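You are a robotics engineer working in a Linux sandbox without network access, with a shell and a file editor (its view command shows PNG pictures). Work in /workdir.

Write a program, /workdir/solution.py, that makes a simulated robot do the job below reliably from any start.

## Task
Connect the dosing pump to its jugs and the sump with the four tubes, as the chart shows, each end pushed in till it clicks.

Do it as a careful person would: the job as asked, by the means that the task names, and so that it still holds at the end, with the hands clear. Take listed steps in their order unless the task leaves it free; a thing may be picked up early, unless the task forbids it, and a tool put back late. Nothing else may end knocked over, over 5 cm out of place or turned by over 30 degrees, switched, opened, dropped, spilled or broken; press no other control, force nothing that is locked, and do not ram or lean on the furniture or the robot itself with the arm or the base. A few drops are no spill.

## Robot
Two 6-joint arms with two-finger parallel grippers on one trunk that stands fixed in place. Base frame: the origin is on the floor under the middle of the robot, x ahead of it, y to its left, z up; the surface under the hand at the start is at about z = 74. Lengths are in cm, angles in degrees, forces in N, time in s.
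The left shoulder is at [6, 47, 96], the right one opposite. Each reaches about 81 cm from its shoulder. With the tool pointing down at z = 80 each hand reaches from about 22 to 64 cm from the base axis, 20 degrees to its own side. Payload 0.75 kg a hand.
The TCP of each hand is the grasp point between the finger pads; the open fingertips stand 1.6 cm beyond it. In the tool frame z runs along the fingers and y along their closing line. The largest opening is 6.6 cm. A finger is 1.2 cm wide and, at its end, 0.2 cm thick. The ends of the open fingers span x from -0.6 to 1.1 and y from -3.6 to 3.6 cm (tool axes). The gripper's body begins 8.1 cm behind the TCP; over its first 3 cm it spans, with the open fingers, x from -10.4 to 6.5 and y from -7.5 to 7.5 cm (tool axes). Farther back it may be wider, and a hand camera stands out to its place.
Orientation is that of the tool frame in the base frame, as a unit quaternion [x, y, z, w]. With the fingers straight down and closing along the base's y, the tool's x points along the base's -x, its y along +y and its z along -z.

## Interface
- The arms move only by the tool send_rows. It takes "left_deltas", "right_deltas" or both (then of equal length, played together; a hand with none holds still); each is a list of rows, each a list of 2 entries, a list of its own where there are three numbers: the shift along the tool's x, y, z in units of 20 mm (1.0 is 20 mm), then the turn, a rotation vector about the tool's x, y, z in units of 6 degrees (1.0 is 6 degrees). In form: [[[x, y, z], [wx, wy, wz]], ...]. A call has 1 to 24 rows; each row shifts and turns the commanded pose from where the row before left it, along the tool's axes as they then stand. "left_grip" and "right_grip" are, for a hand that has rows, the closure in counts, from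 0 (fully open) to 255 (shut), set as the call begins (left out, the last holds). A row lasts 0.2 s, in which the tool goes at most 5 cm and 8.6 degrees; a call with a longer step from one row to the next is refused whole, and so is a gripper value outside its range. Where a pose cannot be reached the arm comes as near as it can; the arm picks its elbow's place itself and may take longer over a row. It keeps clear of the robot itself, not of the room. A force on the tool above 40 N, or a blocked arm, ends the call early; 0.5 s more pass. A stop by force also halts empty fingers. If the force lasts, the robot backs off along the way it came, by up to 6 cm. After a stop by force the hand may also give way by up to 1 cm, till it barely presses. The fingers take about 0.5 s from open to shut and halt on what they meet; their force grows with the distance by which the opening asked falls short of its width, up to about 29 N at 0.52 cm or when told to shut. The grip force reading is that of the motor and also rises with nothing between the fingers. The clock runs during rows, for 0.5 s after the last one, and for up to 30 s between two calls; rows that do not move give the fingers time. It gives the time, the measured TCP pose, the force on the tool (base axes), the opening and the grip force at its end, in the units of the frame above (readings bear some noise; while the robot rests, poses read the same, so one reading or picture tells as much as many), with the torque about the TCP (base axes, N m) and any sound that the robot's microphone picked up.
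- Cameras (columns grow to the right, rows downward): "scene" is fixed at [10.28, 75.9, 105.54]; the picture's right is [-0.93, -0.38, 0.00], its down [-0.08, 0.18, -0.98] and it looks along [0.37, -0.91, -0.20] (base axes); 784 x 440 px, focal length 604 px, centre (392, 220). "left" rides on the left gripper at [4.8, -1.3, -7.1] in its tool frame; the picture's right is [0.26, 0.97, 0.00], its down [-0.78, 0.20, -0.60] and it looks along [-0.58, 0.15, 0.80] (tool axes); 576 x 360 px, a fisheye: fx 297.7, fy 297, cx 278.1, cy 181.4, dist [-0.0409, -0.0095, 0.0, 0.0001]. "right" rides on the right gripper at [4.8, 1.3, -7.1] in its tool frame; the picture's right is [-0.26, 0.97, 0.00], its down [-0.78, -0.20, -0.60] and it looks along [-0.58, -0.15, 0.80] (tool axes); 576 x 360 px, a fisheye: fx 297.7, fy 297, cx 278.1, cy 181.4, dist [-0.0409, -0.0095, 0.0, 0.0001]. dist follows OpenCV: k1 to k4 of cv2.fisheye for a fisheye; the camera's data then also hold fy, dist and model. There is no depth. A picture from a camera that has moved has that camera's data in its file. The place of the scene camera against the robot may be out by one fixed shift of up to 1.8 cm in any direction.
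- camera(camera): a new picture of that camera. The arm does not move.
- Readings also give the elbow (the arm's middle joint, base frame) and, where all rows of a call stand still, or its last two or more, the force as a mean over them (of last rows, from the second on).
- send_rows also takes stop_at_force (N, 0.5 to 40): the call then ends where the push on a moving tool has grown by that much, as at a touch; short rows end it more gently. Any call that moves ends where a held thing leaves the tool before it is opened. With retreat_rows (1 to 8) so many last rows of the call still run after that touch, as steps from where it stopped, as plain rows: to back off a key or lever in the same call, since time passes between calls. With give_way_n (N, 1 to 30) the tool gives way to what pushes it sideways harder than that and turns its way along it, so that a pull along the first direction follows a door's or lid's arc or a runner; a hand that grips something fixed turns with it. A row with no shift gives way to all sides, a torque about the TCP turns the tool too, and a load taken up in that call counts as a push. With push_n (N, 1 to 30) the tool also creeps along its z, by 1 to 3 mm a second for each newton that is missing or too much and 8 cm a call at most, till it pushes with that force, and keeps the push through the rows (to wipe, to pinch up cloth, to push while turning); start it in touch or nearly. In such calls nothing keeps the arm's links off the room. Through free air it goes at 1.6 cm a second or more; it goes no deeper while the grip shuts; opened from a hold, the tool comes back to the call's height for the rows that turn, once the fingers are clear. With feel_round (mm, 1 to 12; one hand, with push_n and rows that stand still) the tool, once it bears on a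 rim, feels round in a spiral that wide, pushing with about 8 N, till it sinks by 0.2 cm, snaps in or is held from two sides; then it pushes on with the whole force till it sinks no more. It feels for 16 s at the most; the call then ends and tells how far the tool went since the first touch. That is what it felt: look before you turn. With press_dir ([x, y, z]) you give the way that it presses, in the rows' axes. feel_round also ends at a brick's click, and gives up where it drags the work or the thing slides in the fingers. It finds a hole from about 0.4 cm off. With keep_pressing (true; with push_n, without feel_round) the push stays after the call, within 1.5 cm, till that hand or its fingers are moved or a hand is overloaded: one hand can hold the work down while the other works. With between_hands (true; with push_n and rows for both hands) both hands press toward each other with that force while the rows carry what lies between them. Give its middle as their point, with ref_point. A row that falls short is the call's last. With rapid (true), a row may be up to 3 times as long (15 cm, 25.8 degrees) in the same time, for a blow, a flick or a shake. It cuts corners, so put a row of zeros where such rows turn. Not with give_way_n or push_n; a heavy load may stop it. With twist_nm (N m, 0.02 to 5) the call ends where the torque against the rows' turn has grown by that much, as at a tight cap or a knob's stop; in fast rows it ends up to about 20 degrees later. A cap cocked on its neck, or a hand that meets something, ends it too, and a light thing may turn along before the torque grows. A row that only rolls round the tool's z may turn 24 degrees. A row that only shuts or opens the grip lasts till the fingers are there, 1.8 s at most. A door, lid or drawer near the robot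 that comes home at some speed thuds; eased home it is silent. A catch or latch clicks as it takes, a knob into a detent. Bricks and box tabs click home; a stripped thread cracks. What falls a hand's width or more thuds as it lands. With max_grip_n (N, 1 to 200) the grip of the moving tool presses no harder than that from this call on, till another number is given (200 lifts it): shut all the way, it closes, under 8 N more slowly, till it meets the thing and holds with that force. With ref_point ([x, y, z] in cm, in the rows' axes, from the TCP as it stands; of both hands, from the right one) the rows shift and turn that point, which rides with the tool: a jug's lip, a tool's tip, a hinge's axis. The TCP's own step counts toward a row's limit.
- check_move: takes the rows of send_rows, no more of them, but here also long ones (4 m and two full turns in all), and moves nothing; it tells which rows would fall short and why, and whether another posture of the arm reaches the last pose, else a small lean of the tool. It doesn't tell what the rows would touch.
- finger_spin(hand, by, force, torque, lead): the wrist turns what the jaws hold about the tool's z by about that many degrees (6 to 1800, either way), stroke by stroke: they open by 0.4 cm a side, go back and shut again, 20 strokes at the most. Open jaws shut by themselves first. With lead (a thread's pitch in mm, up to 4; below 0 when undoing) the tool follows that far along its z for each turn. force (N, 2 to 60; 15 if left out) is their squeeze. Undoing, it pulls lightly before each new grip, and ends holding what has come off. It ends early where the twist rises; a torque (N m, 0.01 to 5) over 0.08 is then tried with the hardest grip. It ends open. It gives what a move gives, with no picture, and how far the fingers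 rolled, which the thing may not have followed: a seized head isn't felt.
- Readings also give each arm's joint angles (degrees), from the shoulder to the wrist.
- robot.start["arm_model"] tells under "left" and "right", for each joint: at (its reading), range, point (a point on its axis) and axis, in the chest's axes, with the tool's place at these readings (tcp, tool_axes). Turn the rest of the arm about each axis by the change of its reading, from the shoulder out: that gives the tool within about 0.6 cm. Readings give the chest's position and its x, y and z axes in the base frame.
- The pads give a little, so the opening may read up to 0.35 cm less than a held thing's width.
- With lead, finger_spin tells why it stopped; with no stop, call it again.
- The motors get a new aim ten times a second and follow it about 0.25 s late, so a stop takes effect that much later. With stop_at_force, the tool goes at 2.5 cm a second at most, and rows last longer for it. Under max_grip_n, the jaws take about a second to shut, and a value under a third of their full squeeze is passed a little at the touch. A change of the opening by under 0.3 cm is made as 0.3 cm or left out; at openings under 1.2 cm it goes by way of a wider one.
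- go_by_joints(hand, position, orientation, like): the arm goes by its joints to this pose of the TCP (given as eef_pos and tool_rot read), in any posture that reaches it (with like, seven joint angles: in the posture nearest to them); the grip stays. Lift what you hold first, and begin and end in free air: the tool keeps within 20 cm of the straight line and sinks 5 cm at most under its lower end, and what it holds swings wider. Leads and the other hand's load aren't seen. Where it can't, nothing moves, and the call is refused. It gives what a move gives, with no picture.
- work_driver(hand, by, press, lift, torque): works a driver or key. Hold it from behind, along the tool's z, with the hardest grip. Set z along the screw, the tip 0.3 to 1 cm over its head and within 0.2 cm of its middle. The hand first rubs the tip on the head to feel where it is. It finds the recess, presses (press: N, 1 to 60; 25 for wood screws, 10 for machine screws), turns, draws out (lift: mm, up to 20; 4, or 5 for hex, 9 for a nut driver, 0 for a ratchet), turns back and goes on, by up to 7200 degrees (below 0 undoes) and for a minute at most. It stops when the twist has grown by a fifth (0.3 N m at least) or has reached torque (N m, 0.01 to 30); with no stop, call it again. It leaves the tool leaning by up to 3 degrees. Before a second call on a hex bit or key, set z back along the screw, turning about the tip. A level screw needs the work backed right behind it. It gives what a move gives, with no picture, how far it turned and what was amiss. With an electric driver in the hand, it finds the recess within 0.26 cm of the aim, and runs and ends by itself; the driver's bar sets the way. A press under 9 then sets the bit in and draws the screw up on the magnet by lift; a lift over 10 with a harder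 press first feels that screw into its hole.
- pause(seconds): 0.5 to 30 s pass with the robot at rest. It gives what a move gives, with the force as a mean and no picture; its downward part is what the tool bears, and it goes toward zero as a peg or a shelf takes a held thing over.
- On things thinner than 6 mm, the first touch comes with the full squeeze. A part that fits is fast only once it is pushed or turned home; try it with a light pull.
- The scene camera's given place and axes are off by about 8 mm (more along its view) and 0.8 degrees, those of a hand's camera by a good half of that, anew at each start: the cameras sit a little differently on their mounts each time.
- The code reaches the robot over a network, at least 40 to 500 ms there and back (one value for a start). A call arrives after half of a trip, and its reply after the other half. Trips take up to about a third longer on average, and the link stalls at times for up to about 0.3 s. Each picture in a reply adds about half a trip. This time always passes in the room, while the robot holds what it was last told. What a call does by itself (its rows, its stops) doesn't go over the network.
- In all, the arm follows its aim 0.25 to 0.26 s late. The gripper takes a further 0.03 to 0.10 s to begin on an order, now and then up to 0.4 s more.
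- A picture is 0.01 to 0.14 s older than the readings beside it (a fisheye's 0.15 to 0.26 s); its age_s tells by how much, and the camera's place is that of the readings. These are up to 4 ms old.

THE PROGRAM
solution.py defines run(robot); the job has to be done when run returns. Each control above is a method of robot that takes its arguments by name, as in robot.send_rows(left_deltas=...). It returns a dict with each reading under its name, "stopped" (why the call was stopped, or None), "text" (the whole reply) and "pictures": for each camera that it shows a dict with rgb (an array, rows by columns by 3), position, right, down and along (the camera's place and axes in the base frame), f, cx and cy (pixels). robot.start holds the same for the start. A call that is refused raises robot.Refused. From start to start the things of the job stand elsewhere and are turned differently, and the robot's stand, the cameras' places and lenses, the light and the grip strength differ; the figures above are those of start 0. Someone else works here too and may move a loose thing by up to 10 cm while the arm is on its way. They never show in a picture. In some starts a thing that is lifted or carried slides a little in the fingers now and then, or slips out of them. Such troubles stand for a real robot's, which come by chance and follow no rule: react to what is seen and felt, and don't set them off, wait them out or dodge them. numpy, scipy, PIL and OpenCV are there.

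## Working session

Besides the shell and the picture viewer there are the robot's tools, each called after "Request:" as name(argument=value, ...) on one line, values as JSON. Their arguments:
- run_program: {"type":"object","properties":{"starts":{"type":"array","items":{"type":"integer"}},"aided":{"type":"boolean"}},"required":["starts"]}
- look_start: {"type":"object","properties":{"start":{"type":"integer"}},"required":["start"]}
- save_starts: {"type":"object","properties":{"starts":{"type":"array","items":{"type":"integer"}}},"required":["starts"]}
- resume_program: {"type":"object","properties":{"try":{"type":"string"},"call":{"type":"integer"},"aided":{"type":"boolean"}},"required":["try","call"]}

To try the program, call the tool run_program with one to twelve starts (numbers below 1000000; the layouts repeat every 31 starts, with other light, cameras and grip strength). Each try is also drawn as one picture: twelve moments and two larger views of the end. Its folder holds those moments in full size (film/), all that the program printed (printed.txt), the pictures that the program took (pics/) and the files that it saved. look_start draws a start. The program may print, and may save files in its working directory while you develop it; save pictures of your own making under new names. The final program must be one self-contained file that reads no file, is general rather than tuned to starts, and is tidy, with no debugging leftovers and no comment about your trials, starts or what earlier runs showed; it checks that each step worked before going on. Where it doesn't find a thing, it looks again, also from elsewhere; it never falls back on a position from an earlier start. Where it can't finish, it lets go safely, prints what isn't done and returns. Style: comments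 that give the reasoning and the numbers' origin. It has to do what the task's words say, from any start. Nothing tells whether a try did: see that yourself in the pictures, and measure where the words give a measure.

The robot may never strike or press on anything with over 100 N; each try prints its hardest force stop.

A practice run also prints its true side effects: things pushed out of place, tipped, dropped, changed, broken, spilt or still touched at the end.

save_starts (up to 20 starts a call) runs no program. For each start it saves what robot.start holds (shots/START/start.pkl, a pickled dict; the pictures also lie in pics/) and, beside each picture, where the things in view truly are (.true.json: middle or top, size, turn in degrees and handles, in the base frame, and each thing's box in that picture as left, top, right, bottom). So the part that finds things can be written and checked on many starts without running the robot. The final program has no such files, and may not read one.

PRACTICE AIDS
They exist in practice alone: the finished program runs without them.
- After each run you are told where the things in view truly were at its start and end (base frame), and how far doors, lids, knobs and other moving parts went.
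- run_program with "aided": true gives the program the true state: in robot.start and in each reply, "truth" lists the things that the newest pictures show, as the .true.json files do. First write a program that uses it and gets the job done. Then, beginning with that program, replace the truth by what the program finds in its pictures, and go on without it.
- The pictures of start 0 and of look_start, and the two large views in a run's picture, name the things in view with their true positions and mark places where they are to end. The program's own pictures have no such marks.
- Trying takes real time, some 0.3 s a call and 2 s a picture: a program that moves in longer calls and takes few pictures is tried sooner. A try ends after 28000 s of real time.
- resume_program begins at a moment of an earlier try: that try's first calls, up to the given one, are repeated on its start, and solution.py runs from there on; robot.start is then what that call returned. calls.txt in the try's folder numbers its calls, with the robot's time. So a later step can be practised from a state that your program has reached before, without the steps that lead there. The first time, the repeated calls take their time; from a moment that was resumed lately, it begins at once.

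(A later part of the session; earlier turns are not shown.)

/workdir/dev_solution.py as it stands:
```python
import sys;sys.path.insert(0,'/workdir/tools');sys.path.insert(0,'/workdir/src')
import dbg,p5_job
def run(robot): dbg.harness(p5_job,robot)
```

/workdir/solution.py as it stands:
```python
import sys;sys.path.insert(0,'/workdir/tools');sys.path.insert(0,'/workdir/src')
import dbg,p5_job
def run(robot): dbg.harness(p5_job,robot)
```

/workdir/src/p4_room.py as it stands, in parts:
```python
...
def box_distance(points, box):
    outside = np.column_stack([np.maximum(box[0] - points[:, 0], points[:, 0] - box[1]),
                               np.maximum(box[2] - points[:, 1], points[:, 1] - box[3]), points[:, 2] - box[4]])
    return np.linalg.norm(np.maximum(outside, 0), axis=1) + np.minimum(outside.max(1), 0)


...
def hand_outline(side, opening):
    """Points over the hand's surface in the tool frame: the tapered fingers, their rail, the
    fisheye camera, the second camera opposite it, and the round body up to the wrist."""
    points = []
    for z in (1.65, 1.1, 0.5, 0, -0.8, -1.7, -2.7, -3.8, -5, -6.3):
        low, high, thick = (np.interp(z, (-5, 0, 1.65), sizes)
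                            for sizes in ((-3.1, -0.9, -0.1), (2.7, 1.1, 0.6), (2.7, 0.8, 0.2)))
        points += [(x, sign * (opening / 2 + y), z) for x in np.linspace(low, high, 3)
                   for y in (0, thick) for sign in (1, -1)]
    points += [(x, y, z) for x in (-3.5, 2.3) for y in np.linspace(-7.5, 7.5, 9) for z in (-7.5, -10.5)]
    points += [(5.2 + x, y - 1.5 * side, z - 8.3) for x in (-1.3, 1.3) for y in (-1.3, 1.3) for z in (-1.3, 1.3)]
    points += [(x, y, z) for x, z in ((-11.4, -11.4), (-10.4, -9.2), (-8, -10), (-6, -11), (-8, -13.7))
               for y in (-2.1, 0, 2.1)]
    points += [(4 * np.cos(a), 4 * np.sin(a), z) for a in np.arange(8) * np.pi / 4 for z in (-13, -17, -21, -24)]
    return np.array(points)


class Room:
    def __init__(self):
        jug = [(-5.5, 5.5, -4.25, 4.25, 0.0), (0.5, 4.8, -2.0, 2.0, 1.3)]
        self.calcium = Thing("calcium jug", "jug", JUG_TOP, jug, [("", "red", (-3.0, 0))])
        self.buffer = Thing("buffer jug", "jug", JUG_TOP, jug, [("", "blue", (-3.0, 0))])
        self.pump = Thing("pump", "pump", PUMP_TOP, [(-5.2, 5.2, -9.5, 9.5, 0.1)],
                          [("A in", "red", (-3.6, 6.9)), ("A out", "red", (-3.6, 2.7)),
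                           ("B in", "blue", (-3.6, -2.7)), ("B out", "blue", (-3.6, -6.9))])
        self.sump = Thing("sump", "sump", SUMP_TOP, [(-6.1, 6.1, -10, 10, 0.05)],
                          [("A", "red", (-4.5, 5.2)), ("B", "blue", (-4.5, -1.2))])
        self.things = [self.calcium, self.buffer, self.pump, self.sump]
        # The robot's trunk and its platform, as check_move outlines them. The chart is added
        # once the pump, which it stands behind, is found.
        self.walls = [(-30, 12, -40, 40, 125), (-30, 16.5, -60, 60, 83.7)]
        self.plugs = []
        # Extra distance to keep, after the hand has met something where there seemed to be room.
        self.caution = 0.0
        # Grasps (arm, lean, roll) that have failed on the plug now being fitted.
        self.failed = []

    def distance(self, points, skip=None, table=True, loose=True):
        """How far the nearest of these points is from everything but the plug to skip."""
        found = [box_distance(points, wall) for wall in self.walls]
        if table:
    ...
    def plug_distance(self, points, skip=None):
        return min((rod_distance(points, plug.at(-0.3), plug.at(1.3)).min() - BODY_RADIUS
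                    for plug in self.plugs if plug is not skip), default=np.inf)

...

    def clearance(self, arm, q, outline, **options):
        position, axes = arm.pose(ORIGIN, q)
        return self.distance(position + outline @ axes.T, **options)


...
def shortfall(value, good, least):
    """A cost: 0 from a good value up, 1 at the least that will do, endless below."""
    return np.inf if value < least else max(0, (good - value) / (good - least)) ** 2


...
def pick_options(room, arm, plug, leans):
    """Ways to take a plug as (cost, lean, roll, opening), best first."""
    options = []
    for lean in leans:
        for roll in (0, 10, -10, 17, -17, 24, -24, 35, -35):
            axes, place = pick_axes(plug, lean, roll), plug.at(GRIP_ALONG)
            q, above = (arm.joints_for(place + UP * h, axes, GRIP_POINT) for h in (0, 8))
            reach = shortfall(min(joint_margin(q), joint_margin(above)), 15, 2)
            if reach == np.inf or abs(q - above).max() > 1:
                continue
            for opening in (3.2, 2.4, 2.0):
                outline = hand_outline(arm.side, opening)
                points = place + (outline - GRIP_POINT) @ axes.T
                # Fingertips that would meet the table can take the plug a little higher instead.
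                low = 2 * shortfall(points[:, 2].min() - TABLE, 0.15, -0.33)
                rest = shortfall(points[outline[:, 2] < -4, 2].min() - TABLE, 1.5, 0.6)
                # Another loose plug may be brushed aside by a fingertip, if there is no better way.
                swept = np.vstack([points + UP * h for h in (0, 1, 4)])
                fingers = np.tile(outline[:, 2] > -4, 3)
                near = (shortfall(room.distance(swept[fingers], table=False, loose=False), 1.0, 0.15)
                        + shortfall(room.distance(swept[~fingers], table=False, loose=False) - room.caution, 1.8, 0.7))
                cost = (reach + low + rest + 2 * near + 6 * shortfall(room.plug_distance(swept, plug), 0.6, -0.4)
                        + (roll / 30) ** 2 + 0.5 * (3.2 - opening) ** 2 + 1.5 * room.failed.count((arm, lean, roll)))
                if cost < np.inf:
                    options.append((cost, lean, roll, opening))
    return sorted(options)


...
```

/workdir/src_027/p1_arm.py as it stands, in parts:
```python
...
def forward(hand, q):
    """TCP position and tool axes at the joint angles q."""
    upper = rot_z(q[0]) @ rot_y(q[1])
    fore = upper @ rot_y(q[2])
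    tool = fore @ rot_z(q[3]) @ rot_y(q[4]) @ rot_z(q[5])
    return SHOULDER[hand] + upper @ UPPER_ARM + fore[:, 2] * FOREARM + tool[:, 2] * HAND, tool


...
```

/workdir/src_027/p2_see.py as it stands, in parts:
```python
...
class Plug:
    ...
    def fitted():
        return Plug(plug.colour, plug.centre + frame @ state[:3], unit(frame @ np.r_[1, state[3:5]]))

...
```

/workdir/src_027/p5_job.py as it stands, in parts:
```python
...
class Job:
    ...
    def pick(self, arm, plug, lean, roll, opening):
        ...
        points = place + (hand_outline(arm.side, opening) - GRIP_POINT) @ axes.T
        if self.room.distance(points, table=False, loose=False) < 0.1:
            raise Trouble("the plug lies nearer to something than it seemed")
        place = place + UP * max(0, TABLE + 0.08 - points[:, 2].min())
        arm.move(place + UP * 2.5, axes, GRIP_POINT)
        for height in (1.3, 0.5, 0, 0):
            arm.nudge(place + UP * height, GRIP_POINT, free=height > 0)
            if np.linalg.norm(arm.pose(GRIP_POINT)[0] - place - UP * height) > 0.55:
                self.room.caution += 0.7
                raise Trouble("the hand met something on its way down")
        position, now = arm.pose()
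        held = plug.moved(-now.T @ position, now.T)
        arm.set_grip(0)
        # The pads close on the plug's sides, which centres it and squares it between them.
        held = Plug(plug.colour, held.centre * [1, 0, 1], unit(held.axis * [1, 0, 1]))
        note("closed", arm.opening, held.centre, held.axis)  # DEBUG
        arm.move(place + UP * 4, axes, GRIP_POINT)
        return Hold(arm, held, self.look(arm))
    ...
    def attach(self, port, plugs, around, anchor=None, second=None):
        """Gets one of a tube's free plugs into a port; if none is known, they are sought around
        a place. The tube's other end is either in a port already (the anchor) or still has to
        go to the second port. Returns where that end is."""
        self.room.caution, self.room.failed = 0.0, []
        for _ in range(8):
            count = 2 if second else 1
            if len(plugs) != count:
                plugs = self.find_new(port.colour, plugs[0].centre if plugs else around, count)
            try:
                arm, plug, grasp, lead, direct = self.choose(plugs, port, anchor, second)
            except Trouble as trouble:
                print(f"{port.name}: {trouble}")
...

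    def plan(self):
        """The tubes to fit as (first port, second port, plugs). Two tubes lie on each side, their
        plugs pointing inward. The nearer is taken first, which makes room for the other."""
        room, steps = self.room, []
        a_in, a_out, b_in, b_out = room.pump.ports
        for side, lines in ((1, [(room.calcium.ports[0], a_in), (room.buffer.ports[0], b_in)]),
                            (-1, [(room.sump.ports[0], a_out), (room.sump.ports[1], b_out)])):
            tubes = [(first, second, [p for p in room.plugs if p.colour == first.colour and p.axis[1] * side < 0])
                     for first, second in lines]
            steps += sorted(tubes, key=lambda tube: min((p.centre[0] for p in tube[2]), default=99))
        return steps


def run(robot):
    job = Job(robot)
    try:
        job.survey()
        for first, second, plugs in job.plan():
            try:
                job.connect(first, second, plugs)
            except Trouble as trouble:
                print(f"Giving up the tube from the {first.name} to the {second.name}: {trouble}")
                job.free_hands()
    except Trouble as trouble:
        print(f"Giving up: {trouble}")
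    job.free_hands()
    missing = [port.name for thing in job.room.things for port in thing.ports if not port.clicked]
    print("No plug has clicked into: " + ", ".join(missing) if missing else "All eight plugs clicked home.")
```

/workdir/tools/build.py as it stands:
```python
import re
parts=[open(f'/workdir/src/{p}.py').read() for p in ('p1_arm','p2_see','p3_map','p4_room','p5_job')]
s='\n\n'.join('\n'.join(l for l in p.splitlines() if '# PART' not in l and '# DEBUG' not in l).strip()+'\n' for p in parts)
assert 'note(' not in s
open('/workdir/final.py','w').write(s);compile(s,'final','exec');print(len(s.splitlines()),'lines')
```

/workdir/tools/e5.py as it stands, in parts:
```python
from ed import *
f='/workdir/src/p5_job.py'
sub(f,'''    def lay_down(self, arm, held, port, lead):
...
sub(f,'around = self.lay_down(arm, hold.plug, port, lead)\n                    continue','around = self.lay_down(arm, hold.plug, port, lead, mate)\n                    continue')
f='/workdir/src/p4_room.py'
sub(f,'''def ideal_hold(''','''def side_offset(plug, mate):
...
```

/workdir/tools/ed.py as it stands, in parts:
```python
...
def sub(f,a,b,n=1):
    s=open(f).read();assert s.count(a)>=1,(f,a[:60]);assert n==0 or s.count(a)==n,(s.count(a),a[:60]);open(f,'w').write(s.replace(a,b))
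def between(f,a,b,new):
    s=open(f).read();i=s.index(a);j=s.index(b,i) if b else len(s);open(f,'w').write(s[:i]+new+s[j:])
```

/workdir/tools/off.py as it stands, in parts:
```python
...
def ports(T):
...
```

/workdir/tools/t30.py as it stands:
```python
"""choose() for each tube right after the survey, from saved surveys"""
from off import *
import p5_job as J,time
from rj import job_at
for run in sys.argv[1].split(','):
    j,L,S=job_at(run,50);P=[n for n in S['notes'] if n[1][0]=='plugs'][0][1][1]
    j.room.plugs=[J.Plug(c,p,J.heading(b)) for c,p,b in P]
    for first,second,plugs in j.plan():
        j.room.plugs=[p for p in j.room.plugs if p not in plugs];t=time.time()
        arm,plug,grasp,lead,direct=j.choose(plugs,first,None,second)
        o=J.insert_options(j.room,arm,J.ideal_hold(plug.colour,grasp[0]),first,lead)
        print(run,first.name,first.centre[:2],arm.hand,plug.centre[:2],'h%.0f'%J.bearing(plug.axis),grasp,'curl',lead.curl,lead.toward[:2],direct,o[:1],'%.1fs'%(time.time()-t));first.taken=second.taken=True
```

```bash
cd /workdir/tools; cat > e6.py <<'EOF'
from ed import *
f='/workdir/src/p4_room.py'
sub(f,'''        # The robot's trunk and its platform, as check_move outlines them. The chart is added
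        # once the pump, which it stands behind, is found.
        self.walls = [(-30, 12, -40, 40, 125), (-30, 16.5, -60, 60, 83.7)]
        self.plugs = []
        # Extra distance to keep, after the hand has met something where there seemed to be room.
        self.caution = 0.0
        # Grasps (arm, lean, roll) that have failed on the plug now being fitted.
        self.failed = []
''','''        # The chart is added once the pump, which it stands behind, is found.
        self.walls = list(ROBOT_BODY)
        self.plugs = []
        # Grasps (arm, lean, roll) that have failed on the plug now being fitted.
        self.failed = []
''')
sub(f,'''class Room:
''','''# The robot's trunk and its platform, as check_move outlines them.
ROBOT_BODY = [(-30, 12, -40, 40, 125), (-30, 16.5, -60, 60, 83.7)]


def body_distance(arm, q, outline):
    """The robot keeps a hand off its own body by the readings, not by where the hand truly is."""
    position, axes = forward(arm.hand, q)
    return min(box_distance(position + outline @ axes.T, box).min() for box in ROBOT_BODY)


class Room:
''')
sub(f,'''        return self.distance(position + outline @ axes.T, **options)''','''        return min(self.distance(position + outline @ axes.T), body_distance(arm, q, outline))''')
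sub(f,'def clearance(self, arm, q, outline, **options)','def clearance(self, arm, q, outline)')
sub(f,'for x in (-3.5, 2.3) for y','for x in (-3.5, -0.6, 2.3) for y')
sub(f,'''                near = (shortfall(room.distance(swept[fingers], table=False, loose=False), 1.0, 0.15)
                        + shortfall(room.distance(swept[~fingers], table=False, loose=False) - room.caution, 1.8, 0.7))
                cost = (reach + low + rest + 2 * near + 6 * shortfall(room.plug_distance(swept, plug), 0.6, -0.4)
                        + (roll / 30) ** 2 + 0.5 * (3.2 - opening) ** 2 + 1.5 * room.failed.count((arm, lean, roll)))
''','''                gap = min(room.distance(swept[~fingers], table=False, loose=False), body_distance(arm, q, outline) - 0.4)
                near = shortfall(room.distance(swept[fingers], table=False, loose=False), 1.0, 0.15) + shortfall(gap, 1.8, 0.7)
                # After a failed grasp, take another one, and one with more room round the hand.
                caution = 1.5 * room.failed.count((arm, lean, roll)) + len(room.failed) * max(0, 3.5 - gap)
                cost = (reach + low + rest + 2 * near + 6 * shortfall(room.plug_distance(swept, plug), 0.6, -0.4)
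                        + (roll / 30) ** 2 + 0.5 * (3.2 - opening) ** 2 + caution)
''')
f='/workdir/src/p5_job.py'
sub(f,'''                self.room.caution += 0.7
''','')
sub(f,'self.room.caution, self.room.failed = 0.0, []','self.room.failed = []')
between(f,'    def plan(self):','def run(robot)','''    def plan(self):
        """The tubes to fit as (first port, second port, plugs). Two tubes lie on each side, their
        plugs pointing inward. A hand comes to a jug or the sump from its own side, so the inner
        port is served first: a tube standing in the outer one would be in its way."""
        room = self.room
        a_in, a_out, b_in, b_out = room.pump.ports
        lines = [(room.buffer.ports[0], b_in), (room.calcium.ports[0], a_in),
                 (room.sump.ports[0], a_out), (room.sump.ports[1], b_out)]
        return [(first, second, [p for p in room.plugs if p.colour == first.colour and p.axis[1] * first.side < 0])
                for first, second in lines]


''')
EOF
python e6.py; time python t30.py 025_start98,025_start103,025_start104,027_start110,027_start123,027_start134,027_start135,027_start129,027_start120,027_start116
```

```text
025_start98 buffer jug [39.41  1.96] right [22.59  2.27] h-78 (0, -17, 2.4) curl -1.0 [27.54 -8.  ] False [] 2.5s
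025_start98 calcium jug [43.01 13.72] left [ 25.36 -12.11] h-75 (33, -24, 2.0) curl -1.0 [27.51 13.72] True [(np.float64(0.08477384020903642), -110)] 2.5s
025_start98 sump A [ 43.09 -32.74] right [ 27.1 -33.2] h99 (40, 0, 3.2) curl -1.0 [ 29.67 -24.99] True [(np.float64(1.2632020491867255), -110)] 1.7s
025_start98 sump B [ 43.15 -39.14] right [ 29.95 -24.94] h114 (40, -10, 2.4) curl 1.0 [ 28.58 -33.83] True [(np.float64(0.07031478181634049), 100)] 1.9s
025_start103 buffer jug [44.31  7.69] left [26.97  4.58] h-110 (40, 0, 3.2) curl -1.0 [29.75  2.39] True [(np.float64(0.2399843058035878), -80)] 2.1s
025_start103 calcium jug [46.36 19.17] left [30.81 -8.17] h-90 (40, 0, 3.2) curl -1.0 [31.09 16.48] True [(np.float64(0.02697328192335661), -110)] 1.9s
025_start103 sump A [ 47.35 -28.92] right [ 23.75 -20.56] h94 (40, 17, 2.4) curl 1.0 [ 32.08 -26.23] True [(np.float64(0.343312538192992), 110)] 1.6s
025_start103 sump B [ 47.46 -35.32] right [ 37.64 -14.91] h97 (40, -17, 2.4) curl 1.0 [ 32.19 -32.62] True [(np.float64(0.11993535351107155), 100)] 1.9s
025_start104 buffer jug [46.24  7.02] left [23.1  -0.31] h-75 (0, -17, 2.4) curl -1.0 [30.98  4.33] False [] 2.3s
025_start104 calcium jug [46.4  19.46] left [ 33.6  -10.58] h-68 (40, -10, 2.4) curl -1.0 [31.13 16.77] True [(np.float64(0.058106457307731535), -110)] 2.2s
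025_start104 sump A [ 48.93 -29.72] right [ 29.99 -11.63] h92 (40, 0, 3.2) curl -1.0 [ 33.43 -29.72] True [(np.float64(0.6050068577764475), -90)] 2.1s
025_start104 sump B [ 48.45 -36.1 ] right [ 34.81 -24.8 ] h80 (40, 0, 3.2) curl 1.0 [ 33.18 -33.41] True [(np.float64(0.13413260566564245), 100)] 2.1s
027_start110 buffer jug [54.54 16.62] left [28.31 11.34] h-105 (40, 0, 3.2) curl -1.0 [39.98 11.32] True [(np.float64(0.25210842198149397), -100)] 1.9s
027_start110 calcium jug [54.89 29.75] left [40.72 16.39] h-98 (40, 0, 3.2) curl -1.0 [39.63 27.06] True [(np.float64(0.05810645730773222), -110)] 1.9s
027_start110 sump A [ 49.69 -18.74] right [41.32  0.6 ] h94 (40, -17, 2.4) curl 1.0 [ 34.43 -16.05] True [(np.float64(0.343312538192992), 110)] 1.8s
027_start110 sump B [ 51.11 -24.98] right [38.92 -6.45] h53 (40, 17, 2.0) curl 1.0 [ 35.85 -22.29] True [(np.float64(0.06982037124546038), 110)] 2.0s
027_start123 buffer jug [49.75 16.09] left [26.03  3.26] h-77 (40, -24, 2.0) curl -1.0 [34.49 13.4 ] True [(np.float64(0.4584191355716608), -90)] 1.9s
027_start123 calcium jug [47.88 28.45] right [36.66  2.41] h-125 (-10, 0, 3.2) curl -1.0 [32.61 25.76] False [] 1.6s
027_start123 sump A [ 46.53 -18.68] right [ 29.11 -11.26] h76 (40, 0, 3.2) curl 1.0 [ 31.27 -15.99] True [(np.float64(0.343312538192992), 110)] 3.0s
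027_start123 sump B [ 47.47 -25.01] right [33.21 -8.55] h94 (40, 0, 3.2) curl 1.0 [ 32.2  -22.32] True [(np.float64(0.07335123743138287), 110)] 1.9s
027_start134 buffer jug [44.38  7.66] left [27.    4.59] h-110 (40, 0, 3.2) curl -1.0 [29.82  2.36] True [(np.float64(0.2399843058035878), -80)] 2.3s
027_start134 calcium jug [46.46 19.16] left [30.83 -8.2 ] h-90 (40, 0, 3.2) curl -1.0 [31.19 16.47] True [(np.float64(0.02697328192335661), -110)] 2.0s
027_start134 sump A [ 47.33 -28.97] right [ 23.71 -20.57] h96 (40, 17, 2.4) curl 1.0 [ 32.07 -26.28] True [(np.float64(0.343312538192992), 110)] 1.7s
027_start134 sump B [ 47.42 -35.37] right [ 37.67 -14.93] h95 (40, -17, 2.4) curl 1.0 [ 32.15 -32.68] True [(np.float64(0.12003112603222635), 100)] 1.8s
027_start135 buffer jug [46.31  6.88] left [23.24 -0.49] h-76 (0, -17, 2.0) curl -1.0 [31.04  4.19] False [] 2.4s
027_start135 calcium jug [46.49 19.26] left [ 33.68 -10.69] h-68 (40, -10, 2.4) curl -1.0 [31.23 16.57] True [(np.float64(0.058106457307731535), -110)] 2.1s
027_start135 sump A [ 48.96 -29.79] right [ 25.45 -11.8 ] h92 (40, 10, 2.4) curl 1.0 [ 33.69 -27.1 ] True [(np.float64(0.343312538192992), 110)] 1.9s
027_start135 sump B [ 48.46 -36.17] right [ 34.91 -24.8 ] h80 (40, 0, 3.2) curl 1.0 [ 33.2  -33.48] True [(np.float64(0.13457182010130075), 100)] 2.2s
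027_start129 buffer jug [39.45  2.02] right [22.65  2.24] h-78 (0, -17, 2.0) curl -1.0 [27.58 -7.94] False [] 2.9s
027_start129 calcium jug [43.03 13.78] left [ 25.44 -12.1 ] h-75 (33, -24, 2.0) curl -1.0 [27.53 13.78] True [(np.float64(0.0847738402090361), -110)] 2.8s
027_start129 sump A [ 43.21 -32.71] right [ 27.23 -33.2 ] h101 (40, 0, 3.2) curl -1.0 [ 27.95 -30.01] True [(np.float64(0.5782129379252268), -110)] 1.8s
027_start129 sump B [ 43.27 -39.11] right [ 30.07 -24.92] h112 (40, -10, 2.4) curl 1.0 [ 28.71 -33.8 ] True [(np.float64(0.07027842088825209), 100)] 2.2s
027_start120 buffer jug [44.99 11.38] left [24.78  3.5 ] h-100 (40, 0, 3.2) curl -1.0 [30.43  6.08] True [(np.float64(0.26037377527724126), -100)] 2.3s
027_start120 calcium jug [45.42 25.44] left [37.54 -4.15] h-85 (40, 0, 3.2) curl -1.0 [30.15 22.75] True [(np.float64(0.02697328192335661), -120)] 1.9s
027_start120 sump A [ 46.6  -22.19] right [ 26.06 -22.54] h79 (40, 10, 3.2) curl 1.0 [ 31.33 -19.49] True [(np.float64(0.343312538192992), 110)] 1.9s
027_start120 sump B [ 47.05 -28.57] right [ 29.44 -12.2 ] h127 (40, 0, 3.2) curl 1.0 [ 31.78 -25.88] True [(np.float64(0.09531577903053431), 110)] 2.1s
027_start116 buffer jug [46.08 23.6 ] left [27.19 18.37] h-107 (40, 0, 3.2) curl -1.0 [30.82 20.9 ] True [(np.float64(0.4620618622020079), -90)] 1.7s
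027_start116 calcium jug [45.06 35.7 ] left [35.42  6.05] h-68 (40, 0, 3.2) curl -1.0 [30.49 30.39] True [(np.float64(0.02697328192335661), -100)] 2.0s
027_start116 sump A [ 43.75 -13.78] right [25.71 -4.96] h92 (40, 10, 3.2) curl 1.0 [30.33 -6.03] True [(np.float64(0.28283139512569155), 70)] 2.4s
027_start116 sump B [ 43.64 -20.18] right [35.09 -1.99] h93 (40, -17, 2.4) curl 1.0 [ 29.07 -14.88] True [(np.float64(0.07216138116196243), 100)] 2.1s
real	1m25.041s
user	1m22.621s
sys	0m0.437s
```

```bash
cd /workdir; cp dev_solution.py solution.py; python tools/build.py
```

```text
1723 lines
```

Request:
run_program(starts=[114,115,117,119,121,122,141,166,160,154,165,126], aided=true)

```text
start 114: the program ran to its end; ended at 692 s after 414 calls; force stops 0; side effects: none; picture: runs/028_start114/film.png
truly, at the start (base frame, cm): red dosing tube middle [39.2, 21.4, 74.3]; red tube plug middle [40.7, 9.9, 74.8], turned 22.0 degrees; red tube plug middle [45.0, 11.3, 74.8], turned -165.0 degrees; blue dosing tube middle [41.8, 14.0, 75.0]; blue tube plug middle [33.6, 5.6, 74.8], turned -24.0 degrees; blue tube plug middle [37.7, 3.6, 74.8], turned -27.0 degrees; red dosing tube middle [29.1, -14.8, 74.4]; red tube plug middle [29.9, -3.1, 74.8], turned -13.0 degrees; red tube plug middle [34.3, -4.3, 74.8], turned 163.0 degrees; blue dosing tube middle [43.5, -13.3, 74.3]; blue tube plug middle [39.8, -2.7, 74.8], turned -164.0 degrees; blue tube plug middle [44.2, -1.4, 74.8], turned 19.0 degrees; buffer jug middle [56.2, 20.3, 79.9], turned -90.0 degrees; calcium jug middle [54.9, 32.9, 79.9], turned -85.0 degrees; twin dosing pump middle [56.9, 3.7, 78.0], turned -102.0 degrees; nano sump middle [52.2, -20.1, 79.3], turned -91.0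 degrees
truly, at the end (base frame, cm): red dosing tube middle [55.2, 21.0, 93.9]; red tube plug middle [52.0, 32.7, 85.7], turned 80.0 degrees; red tube plug middle [54.9, 11.3, 83.2], turned -134.0 degrees; blue dosing tube middle [56.4, 8.8, 93.6]; blue tube plug middle [53.2, 20.3, 85.7], turned 93.0 degrees; blue tube plug middle [52.9, 1.9, 83.2], turned -137.0 degrees; red dosing tube middle [53.4, -3.5, 93.5]; red tube plug middle [47.7, -14.8, 85.7], turned 98.0 degrees; red tube plug middle [54.0, 7.1, 83.1], turned -35.0 degrees; blue dosing tube middle [52.5, -11.4, 93.9]; blue tube plug middle [47.7, -21.2, 85.7], turned 89.0 degrees; blue tube plug middle [52.1, -2.3, 83.1], turned -51.0 degrees; calcium jug middle [55.0, 32.9, 79.9], turned -85.0 degrees
calls 415 taken 8 t 970 cpu 42

start 115: the program ran to its end; ended at 666 s after 395 calls; force stops 0; side effects: none; picture: runs/028_start115/film.png
truly, at the start (base frame, cm): red dosing tube middle [45.0, 14.2, 74.5]; red tube plug middle [40.6, 4.8, 74.8], turned -19.0 degrees; red tube plug middle [44.4, 2.3, 74.9], turned 5.0 degrees; blue dosing tube middle [39.8, 26.5, 74.4]; blue tube plug middle [31.4, 18.3, 74.8], turned 144.0 degrees; blue tube plug middle [35.2, 15.7, 74.8], turned -32.0 degrees; red dosing tube middle [29.1, -23.4, 74.4]; red tube plug middle [31.0, -11.8, 74.8], turned -19.0 degrees; red tube plug middle [35.3, -13.5, 74.8], turned 157.0 degrees; blue dosing tube middle [45.4, -15.4, 74.4]; blue tube plug middle [40.0, -5.0, 74.8], turned -166.0 degrees; blue tube plug middle [44.4, -3.7, 74.8], turned 19.0 degrees; buffer jug middle [53.7, 17.7, 79.9], turned -87.0 degrees; twin dosing pump middle [54.6, 1.0, 78.0], turned -78.0 degrees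; calcium jug middle [54.6, 30.0, 79.9], turned -90.0 degrees; nano sump middle [56.9, -24.1, 79.3], turned -90.0 degrees
truly, at the end (base frame, cm): red dosing tube middle [53.6, 17.7, 92.5]; red tube plug middle [51.6, 29.9, 85.7], turned 100.0 degrees; red tube plug middle [49.7, 7.0, 83.1], turned -143.0 degrees; blue dosing tube middle [53.7, 6.3, 93.7]; blue tube plug middle [50.7, 17.5, 85.8], turned 48.0 degrees; blue tube plug middle [51.7, -2.4, 83.2], turned -155.0 degrees; red dosing tube middle [54.0, -7.3, 94.1]; red tube plug middle [52.4, -18.9, 85.8], turned 116.0 degrees; red tube plug middle [50.6, 2.8, 83.1], turned -26.0 degrees; blue dosing tube middle [53.8, -13.2, 93.0]; blue tube plug middle [52.4, -25.3, 85.7], turned 100.0 degrees; blue tube plug middle [52.6, -6.5, 83.1], turned -28.0 degrees; calcium jug middle [54.6, 30.0, 79.9], turned -90.0 degrees
calls 396 taken 8 t 949 cpu 38

start 117: the program ran to its end; ended at 626 s after 381 calls; force stops 0; side effects: none; picture: runs/028_start117/film.png
truly, at the start (base frame, cm): red dosing tube middle [34.6, -0.8, 74.4]; red tube plug middle [33.3, -12.4, 74.8], turned 7.0 degrees; red tube plug middle [37.8, -12.0, 74.8], turned -177.0 degrees; blue dosing tube middle [42.5, 6.2, 74.4]; blue tube plug middle [39.0, -5.0, 74.8], turned 172.0 degrees; blue tube plug middle [43.6, -5.5, 74.8], turned -4.0 degrees; red dosing tube middle [32.7, -36.8, 74.4]; red tube plug middle [29.3, -25.6, 74.8], turned 7.0 degrees; red tube plug middle [33.9, -25.2, 74.8], turned -176.0 degrees; blue dosing tube middle [41.8, -35.2, 74.4]; blue tube plug middle [39.4, -23.7, 74.8], turned 178.0 degrees; blue tube plug middle [44.0, -23.7, 74.8], turned 3.0 degrees; nano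 sump middle [56.0, -34.1, 79.3], turned -87.0 degrees; buffer jug middle [55.3, 6.7, 79.9], turned -88.0 degrees; twin dosing pump middle [53.8, -10.2, 78.0], turned -99.0 degrees; calcium jug middle [59.2, 19.0, 79.9], turned -71.0 degrees
truly, at the end (base frame, cm): red dosing tube middle [56.3, 5.9, 93.6]; red tube plug middle [56.4, 18.1, 85.7], turned 91.0 degrees; red tube plug middle [51.3, -2.8, 83.1], turned -164.0 degrees; blue dosing tube middle [55.2, -4.1, 92.9]; blue tube plug middle [52.3, 6.6, 85.7], turned 90.0 degrees; blue tube plug middle [49.8, -12.2, 83.2], turned -85.0 degrees; red dosing tube middle [54.0, -17.5, 93.7]; red tube plug middle [51.2, -29.2, 85.7], turned 101.0 degrees; red tube plug middle [50.6, -7.0, 83.1], turned -48.0 degrees; blue dosing tube middle [52.6, -23.4, 92.8]; blue tube plug middle [51.6, -35.5, 85.8], turned 110.0 degrees; blue tube plug middle [49.2, -16.4, 83.2], turned -37.0 degrees; nano sump middle [56.0, -34.1, 79.3], turned -87.0 degrees
calls 382 taken 8 t 929 cpu 29

start 119: the program ran to its end; ended at 715 s after 422 calls; force stops 0; side effects: none; picture: runs/028_start119/film.png
truly, at the start (base frame, cm): red dosing tube middle [39.3, -0.3, 74.4]; red tube plug middle [41.3, -11.8, 74.8], turned 24.0 degrees; red tube plug middle [45.6, -10.1, 74.8], turned -161.0 degrees; blue dosing tube middle [29.3, 6.4, 74.4]; blue tube plug middle [31.8, -5.0, 74.8], turned -158.0 degrees; blue tube plug middle [36.0, -3.2, 74.8], turned 26.0 degrees; red dosing tube middle [35.2, -25.0, 74.4]; red tube plug middle [29.9, -14.6, 74.8], turned 18.0 degrees; red tube plug middle [34.3, -13.4, 74.8], turned -166.0 degrees; blue dosing tube middle [45.1, -29.4, 74.4]; blue tube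 plug middle [42.2, -18.0, 74.8], turned -179.0 degrees; blue tube plug middle [46.8, -17.8, 74.8], turned 6.0 degrees; buffer jug middle [52.1, 3.2, 79.9], turned -84.0 degrees; calcium jug middle [52.4, 16.5, 79.9], turned -74.0 degrees; nano sump middle [56.1, -37.4, 79.3], turned -103.0 degrees; twin dosing pump middle [57.5, -13.9, 78.0], turned -98.0 degrees
truly, at the end (base frame, cm): red dosing tube middle [53.6, 3.7, 94.0]; red tube plug middle [49.5, 15.6, 85.8], turned 111.0 degrees; red tube plug middle [54.8, -6.6, 83.1], turned -162.0 degrees; blue dosing tube middle [55.7, -6.5, 92.7]; blue tube plug middle [49.1, 2.8, 85.7], turned 112.0 degrees; blue tube plug middle [53.6, -16.1, 83.2], turned -74.0 degrees; red dosing tube middle [56.1, -20.6, 94.3]; red tube plug middle [52.9, -31.3, 85.7], turned 109.0 degrees; red tube plug middle [54.3, -10.8, 83.2], turned -37.0 degrees; blue dosing tube middle [54.5, -26.3, 93.0]; blue tube plug middle [51.4, -37.5, 85.8], turned 109.0 degrees; blue tube plug middle [53.1, -20.4, 83.2], turned -36.0 degrees; nano sump middle [56.1, -37.4, 79.3], turned -103.0 degrees
calls 423 taken 8 t 1012 cpu 35

start 121: the program ran to its end; ended at 745 s after 398 calls; force stops 0; side effects: none; picture: runs/028_start121/film.png
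truly, at the start (base frame, cm): red dosing tube middle [42.9, 12.3, 74.3]; red tube plug middle [39.5, 1.3, 74.8], turned -9.0 degrees; red tube plug middle [44.1, 0.5, 74.8], turned 168.0 degrees; blue dosing tube middle [33.8, 19.2, 74.4]; blue tube plug middle [28.8, 8.6, 74.8], turned 164.0 degrees; blue tube plug middle [33.2, 7.5, 74.8], turned -12.0 degrees; red dosing tube middle [32.1, -33.0, 74.4]; red tube plug middle [31.3, -21.3, 74.8], turned -6.0 degrees; red tube plug middle [35.9, -22.0, 74.8], turned -78.0 degrees; blue dosing tube middle [35.2, -20.4, 74.4]; blue tube plug middle [34.9, -8.7, 74.8], turned 167.0 degrees; blue tube plug middle [39.4, -9.5, 74.8], turned -7.0 degrees; buffer jug middle [51.3, 11.7, 79.9], turned -93.0 degrees; twin dosing pump middle [52.3, -5.3, 78.0], turned -89.0 degrees; calcium jug middle [54.5, 24.0, 79.9], turned -90.0 degrees; nano sump middle [53.7, -27.7, 79.3], turned -89.0 degrees
truly, at the end (base frame, cm): red dosing tube middle [52.6, 11.6, 93.1]; red tube plug middle [51.6, 23.9, 85.7], turned 79.0 degrees; red tube plug middle [48.5, 1.5, 83.1], turned -99.0 degrees; blue dosing tube middle [52.6, 1.1, 92.6]; blue tube plug middle [48.4, 11.8, 85.7], turned 75.0 degrees; blue tube plug middle [48.7, -8.1, 83.1], turned -89.0 degrees; red dosing tube middle [52.0, -12.0, 94.0]; red tube plug middle [49.1, -22.6, 85.7], turned 129.0 degrees; red tube plug middle [48.6, -2.8, 83.1], turned -27.0 degrees; blue dosing tube middle [50.4, -17.4, 93.1]; blue tube plug middle [49.2, -29.0, 85.7], turned 106.0 degrees; blue tube plug middle [48.8, -12.4, 83.1], turned -37.0 degrees; nano sump middle [53.7, -27.7, 79.3], turned -89.0 degrees
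calls 399 taken 8 t 1031 cpu 36

start 122: the program ran to its end; ended at 681 s after 394 calls; force stops 0; side effects: none; picture: runs/028_start122/film.png
truly, at the start (base frame, cm): red dosing tube middle [44.1, 14.6, 74.6]; red tube plug middle [39.1, 4.3, 74.8], turned -8.0 degrees; red tube plug middle [43.5, 3.0, 74.8], turned -14.0 degrees; blue dosing tube middle [38.3, 26.5, 74.3]; blue tube plug middle [37.4, 14.9, 74.8], turned -175.0 degrees; blue tube plug middle [42.0, 15.4, 74.8], turned 17.0 degrees; red dosing tube middle [37.9, -27.7, 74.3]; red tube plug middle [37.1, -16.1, 74.8], turned 2.0 degrees; red tube plug middle [41.6, -16.7, 74.8], turned 129.0 degrees; blue dosing tube middle [38.6, -16.2, 74.6]; blue tube plug middle [37.8, -4.4, 74.8], turned 148.0 degrees; blue tube plug middle [41.7, -6.8, 74.8], turned -29.0 degrees; twin dosing pump middle [54.2, -0.2, 78.0], turned -97.0 degrees; nano sump middle [56.0, -25.0, 79.3], turned -90.0 degrees; buffer jug middle [55.4, 17.6, 79.9], turned -93.0 degrees; calcium jug middle [61.5, 28.5, 79.9], turned -92.0 degrees
truly, at the end (base frame, cm): red dosing tube middle [57.7, 16.1, 93.3]; red tube plug middle [58.5, 28.7, 85.8], turned 59.0 degrees; red tube plug middle [51.5, 7.1, 83.2], turned -122.0 degrees; blue dosing tube middle [55.1, 6.3, 93.1]; blue tube plug middle [52.4, 17.8, 85.7], turned 83.0 degrees; blue tube plug middle [50.4, -2.4, 83.2], turned -144.0 degrees; red dosing tube middle [53.7, -7.3, 93.5]; red tube plug middle [51.6, -19.8, 85.7], turned 107.0 degrees; red tube plug middle [51.0, 2.9, 83.1], turned -25.0 degrees; blue dosing tube middle [48.0, -13.7, 93.5]; blue tube plug middle [51.5, -26.2, 85.7], turned 109.0 degrees
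calls 395 taken 8 t 996 cpu 34

start 141: the program ran to its end; ended at 666 s after 371 calls; force stops 0; side effects: none; picture: runs/028_start141/film.png
truly, at the start (base frame, cm): red dosing tube middle [44.2, 27.3, 74.4]; red tube plug middle [41.0, 16.1, 74.8], turned -2.0 degrees; red tube plug middle [45.6, 15.7, 74.8], turned 173.0 degrees; blue dosing tube middle [33.2, 21.6, 74.4]; blue tube plug middle [28.6, 10.9, 74.8], turned 166.0 degrees; blue tube plug middle [33.1, 9.9, 74.8], turned -10.0 degrees; red dosing tube middle [45.2, -8.7, 74.6]; red tube plug middle [41.7, 1.4, 74.8], turned 7.0 degrees; red tube plug middle [46.3, 1.9, 74.8], turned -174.0 degrees; blue dosing tube middle [35.2, -16.5, 74.3]; blue tube plug middle [39.8, -5.7, 74.8], turned 144.0 degrees; blue tube plug middle [43.6, -8.3, 74.8], turned -30.0 degrees; buffer jug middle [57.8, 17.5, 79.9], turned -79.0 degrees; twin dosing pump middle [55.4, 0.2, 78.0], turned -96.0 degrees; calcium jug middle [58.1, 30.3, 79.9], turned -85.0 degrees; nano sump middle [55.9, -22.4, 79.3], turned -77.0 degrees
truly, at the end (base frame, cm): red dosing tube middle [56.5, 17.6, 93.3]; red tube plug middle [55.1, 30.1, 85.7], turned 72.0 degrees; red tube plug middle [52.6, 7.5, 83.2], turned -133.0 degrees; blue dosing tube middle [56.5, 5.9, 93.6]; blue tube plug middle [54.9, 17.0, 85.7], turned 109.0 degrees; blue tube plug middle [51.6, -2.1, 83.1], turned -145.0 degrees; red dosing tube middle [54.5, -5.6, 93.2]; red tube plug middle [50.3, -18.4, 85.7], turned 89.0 degrees; blue dosing tube middle [53.9, -13.9, 94.0]; blue tube plug middle [51.8, -24.6, 85.7], turned 131.0 degrees; blue tube plug middle [51.1, -6.3, 83.1], turned -39.0 degrees
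calls 372 taken 8 t 935 cpu 29

start 166: the program ran to its end; ended at 740 s after 448 calls; force stops 1, the hardest at 42 N; side effects: none; picture: runs/028_start166/film.png
truly, at the start (base frame, cm): red dosing tube middle [31.7, 0.1, 74.4]; red tube plug middle [33.6, -11.4, 74.8], turned 24.0 degrees; red tube plug middle [37.9, -9.8, 74.8], turned -161.0 degrees; blue dosing tube middle [22.7, 10.5, 74.3]; blue tube plug middle [23.1, -1.2, 74.8], turned -168.0 degrees; blue tube plug middle [27.6, -0.1, 74.8], turned 16.0 degrees; red dosing tube middle [27.7, -22.8, 74.4]; red tube plug middle [25.2, -11.4, 74.8], turned 3.0 degrees; red tube plug middle [29.8, -11.3, 74.8], turned 179.0 degrees; blue dosing tube middle [34.6, -36.1, 74.4]; blue tube plug middle [34.7, -24.4, 74.8], turned 166.0 degrees; blue tube plug middle [39.2, -25.4, 74.8], turned -9.0 degrees; buffer jug middle [49.0, 6.0, 79.9], turned -105.0 degrees; calcium jug middle [49.3, 19.4, 79.9], turned -85.0 degrees; twin dosing pump middle [49.4, -10.8, 78.0], turned -92.0 degrees; nano sump middle [52.8, -35.5, 79.3], turned -94.0 degrees
truly, at the end (base frame, cm): red dosing tube middle [48.8, 6.7, 93.6]; red tube plug middle [46.3, 19.0, 85.7], turned 69.0 degrees; red tube plug middle [46.1, -3.7, 83.6], turned -160.0 degrees; blue dosing tube middle [46.3, -4.2, 87.1]; blue tube plug middle [45.7, -13.4, 83.1], turned 119.0 degrees; blue tube plug middle [46.1, 6.7, 85.8], turned 133.0 degrees; red dosing tube middle [47.2, -16.4, 89.8]; red tube plug middle [48.7, -29.9, 85.7], turned 133.0 degrees; red tube plug middle [45.8, -8.0, 83.2], turned -26.0 degrees; blue dosing tube middle [50.5, -25.8, 87.7]; blue tube plug middle [48.2, -36.3, 85.7], turned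 82.0 degrees; blue tube plug middle [45.5, -17.6, 83.2], turned -25.0 degrees; nano sump middle [52.8, -35.5, 79.3], turned -94.0 degrees; calcium jug middle [49.3, 19.3, 79.9], turned -85.0 degrees
calls 449 taken 7 t 1191 cpu 39

start 160: the program ran to its end; ended at 895 s after 442 calls; force stops 0; side effects: none; picture: runs/028_start160/film.png
truly, at the start (base frame, cm): red dosing tube middle [29.0, -1.5, 74.3]; red tube plug middle [25.3, -12.9, 74.8], turned 13.0 degrees; red tube plug middle [29.7, -11.9, 74.8], turned -168.0 degrees; blue dosing tube middle [22.8, 13.2, 74.4]; blue tube plug middle [22.6, 1.5, 74.8], turned -171.0 degrees; blue tube plug middle [27.1, 2.3, 74.8], turned -172.0 degrees; red dosing tube middle [26.2, -44.5, 74.4]; red tube plug middle [22.1, -33.6, 74.8], turned 11.0 degrees; red tube plug middle [26.6, -32.8, 74.8], turned -172.0 degrees; blue dosing tube middle [35.9, -34.4, 74.4]; blue tube plug middle [29.4, -24.6, 74.8], turned -160.0 degrees; blue tube plug middle [33.6, -22.9, 74.8], turned 25.0 degrees; buffer jug middle [42.2, 1.7, 79.9], turned -89.0 degrees; twin dosing pump middle [43.5, -15.9, 78.0], turned -96.0 degrees; calcium jug middle [45.9, 13.1, 79.9], turned -95.0 degrees; nano sump middle [47.1, -38.3, 79.3], turned -90.0 degrees
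truly, at the end (base frame, cm): red dosing tube middle [29.1, -1.4, 74.3]; red tube plug middle [25.3, -12.9, 74.8], turned 11.0 degrees; red tube plug middle [29.7, -11.9, 74.8], turned -168.0 degrees; blue dosing tube middle [35.0, -3.8, 80.5]; blue tube plug middle [38.7, 0.9, 85.7], turned 103.0 degrees; blue tube plug middle [26.0, 7.4, 74.9], turned -153.0 degrees; red dosing tube middle [37.4, -25.0, 82.6]; red tube plug middle [40.2, -12.9, 83.2], turned -13.0 degrees; red tube plug middle [42.5, -33.1, 85.8], turned -117.0 degrees; blue dosing tube middle [43.7, -29.2, 94.3]; blue tube plug middle [42.6, -39.5, 85.7], turned 77.0 degrees; blue tube plug middle [39.2, -22.4, 83.1], turned -54.0 degrees; nano sump middle [47.1, -38.3, 79.3], turned -90.0 degrees; twin dosing pump middle [43.5, -15.9, 78.0], turned -96.0 degrees
calls 443 taken 5 t 1199 cpu 74

start 154: the program ran to its end; ended at 764 s after 397 calls; force stops 0; side effects: none; picture: runs/028_start154/film.png
truly, at the start (base frame, cm): red dosing tube middle [42.3, 11.3, 74.3]; red tube plug middle [36.0, 1.9, 74.8], turned -29.0 degrees; red tube plug middle [40.0, -0.4, 74.8], turned 149.0 degrees; blue dosing tube middle [24.8, 14.4, 74.4]; blue tube plug middle [25.8, 2.8, 74.8], turned -165.0 degrees; blue tube plug middle [30.3, 4.1, 74.8], turned 19.0 degrees; red dosing tube middle [24.6, -21.6, 74.4]; red tube plug middle [24.2, -9.9, 74.8], turned -7.0 degrees; red tube plug middle [28.8, -10.7, 74.8], turned 169.0 degrees; blue dosing tube middle [36.4, -19.1, 74.4]; blue tube plug middle [32.7, -7.9, 74.8], turned -175.0 degrees; blue tube plug middle [37.3, -7.4, 74.8], turned 10.0 degrees; twin dosing pump middle [48.8, -0.7, 78.0], turned -90.0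 degrees; buffer jug middle [52.4, 16.6, 79.9], turned -79.0 degrees; calcium jug middle [50.6, 28.4, 79.9], turned -90.0 degrees; nano sump middle [51.2, -23.2, 79.3], turned -82.0 degrees
truly, at the end (base frame, cm): red dosing tube middle [49.5, 16.3, 93.1]; red tube plug middle [47.6, 28.4, 85.7], turned 84.0 degrees; red tube plug middle [45.3, 6.2, 83.2], turned -135.0 degrees; blue dosing tube middle [50.4, 4.5, 93.4]; blue tube plug middle [49.5, 16.0, 85.7], turned 69.0 degrees; blue tube plug middle [45.2, -3.4, 83.1], turned -159.0 degrees; red dosing tube middle [49.0, -7.1, 93.2]; red tube plug middle [46.0, -18.7, 85.8], turned 99.0 degrees; red tube plug middle [45.2, 2.0, 83.1], turned -52.0 degrees; blue dosing tube middle [48.5, -14.7, 94.3]; blue tube plug middle [46.9, -25.1, 85.7], turned 109.0 degrees; blue tube plug middle [45.2, -7.6, 83.2], turned -30.0 degrees; calcium jug middle [50.6, 28.4, 79.9], turned -90.0 degrees; nano sump middle [51.2, -23.2, 79.3], turned -82.0 degrees
calls 398 taken 8 t 1032 cpu 39

start 165: the program ran to its end; ended at 644 s after 372 calls; force stops 0; side effects: none; picture: runs/028_start165/film.png
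truly, at the start (base frame, cm): red dosing tube middle [32.2, 2.6, 74.4]; red tube plug middle [30.8, -8.9, 74.8], turned 5.0 degrees; red tube plug middle [34.9, -8.7, 74.8], turned 178.0 degrees; blue dosing tube middle [32.6, 14.7, 74.4]; blue tube plug middle [26.9, 4.0, 74.8], turned 151.0 degrees; blue tube plug middle [33.7, 3.0, 74.8], turned -98.0 degrees; red dosing tube middle [26.2, -31.5, 74.4]; red tube plug middle [23.6, -20.1, 74.8], turned 3.0 degrees; red tube plug middle [28.2, -20.0, 74.8], turned 179.0 degrees; blue dosing tube middle [41.7, -25.4, 74.4]; blue tube plug middle [37.5, -14.5, 74.8], turned -172.0 degrees; blue tube plug middle [42.0, -13.7, 74.8], turned 13.0 degrees; buffer jug middle [47.3, 6.9, 79.9], turned -101.0 degrees; calcium jug middle [49.5, 19.0, 79.9], turned -90.0 degrees; twin dosing pump middle [51.9, -11.2, 78.0], turned -101.0 degrees; nano sump middle [51.7, -34.3, 79.3], turned -89.0 degrees
truly, at the end (base frame, cm): red dosing tube middle [50.2, 6.9, 93.5]; red tube plug middle [46.5, 19.0, 85.7], turned 73.0 degrees; red tube plug middle [49.7, -3.7, 83.2], turned -156.0 degrees; blue dosing tube middle [50.4, -2.9, 92.6]; blue tube plug middle [44.4, 7.5, 85.8], turned 101.0 degrees; blue tube plug middle [47.9, -13.2, 83.1], turned -85.0 degrees; red dosing tube middle [45.9, -17.8, 90.0]; red tube plug middle [48.9, -7.9, 83.1], turned 34.0 degrees; red tube plug middle [47.2, -29.1, 85.8], turned -101.0 degrees; blue dosing tube middle [45.5, -25.0, 94.6]; blue tube plug middle [47.2, -35.5, 85.8], turned 87.0 degrees; blue tube plug middle [47.1, -17.3, 83.1], turned -19.0 degrees; nano sump middle [51.7, -34.3, 79.3], turned -89.0 degrees
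calls 373 taken 8 t 1013 cpu 31

start 126: the program ran to its end; ended at 718 s after 374 calls; force stops 0; side effects: none; picture: runs/028_start126/film.png
truly, at the start (base frame, cm): red dosing tube middle [40.3, 8.0, 74.4]; red tube plug middle [40.4, -3.6, 74.8], turned 14.0 degrees; red tube plug middle [44.9, -2.7, 74.8], turned -171.0 degrees; blue dosing tube middle [29.5, 21.6, 74.4]; blue tube plug middle [29.2, 9.9, 74.8], turned -171.0 degrees; blue tube plug middle [33.8, 10.7, 74.8], turned 13.0 degrees; red dosing tube middle [34.7, -35.8, 74.5]; red tube plug middle [28.9, -25.7, 74.8], turned 17.0 degrees; red tube plug middle [33.8, -24.0, 74.8], turned -37.0 degrees; blue dosing tube middle [37.7, -28.4, 74.4]; blue tube plug middle [40.6, -16.7, 74.8], turned 155.0 degrees; blue tube plug middle [44.6, -19.3, 74.8], turned -15.0 degrees; nano sump middle [55.4, -26.9, 79.3], turned -92.0 degrees; buffer jug middle [51.1, 12.3, 79.9], turned -93.0 degrees; calcium jug middle [53.0, 23.8, 79.9], turned -88.0 degrees; twin dosing pump middle [56.4, -4.4, 78.0], turned -92.0 degrees
truly, at the end (base frame, cm): red dosing tube middle [53.5, 12.2, 93.9]; red tube plug middle [50.0, 23.7, 85.7], turned 81.0 degrees; red tube plug middle [53.1, 2.6, 83.1], turned -129.0 degrees; blue dosing tube middle [54.2, 2.5, 93.0]; blue tube plug middle [48.2, 12.4, 85.7], turned 72.0 degrees; blue tube plug middle [52.7, -7.0, 83.1], turned -99.0 degrees; red dosing tube middle [54.5, -11.3, 94.4]; red tube plug middle [51.2, -21.6, 85.8], turned 113.0 degrees; red tube plug middle [52.9, -1.7, 83.2], turned -32.0 degrees; blue dosing tube middle [53.2, -16.6, 93.3]; blue tube plug middle [50.9, -27.9, 85.7], turned 98.0 degrees; blue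 tube plug middle [52.6, -11.2, 83.2], turned -40.0 degrees
calls 375 taken 8 t 972 cpu 29
```

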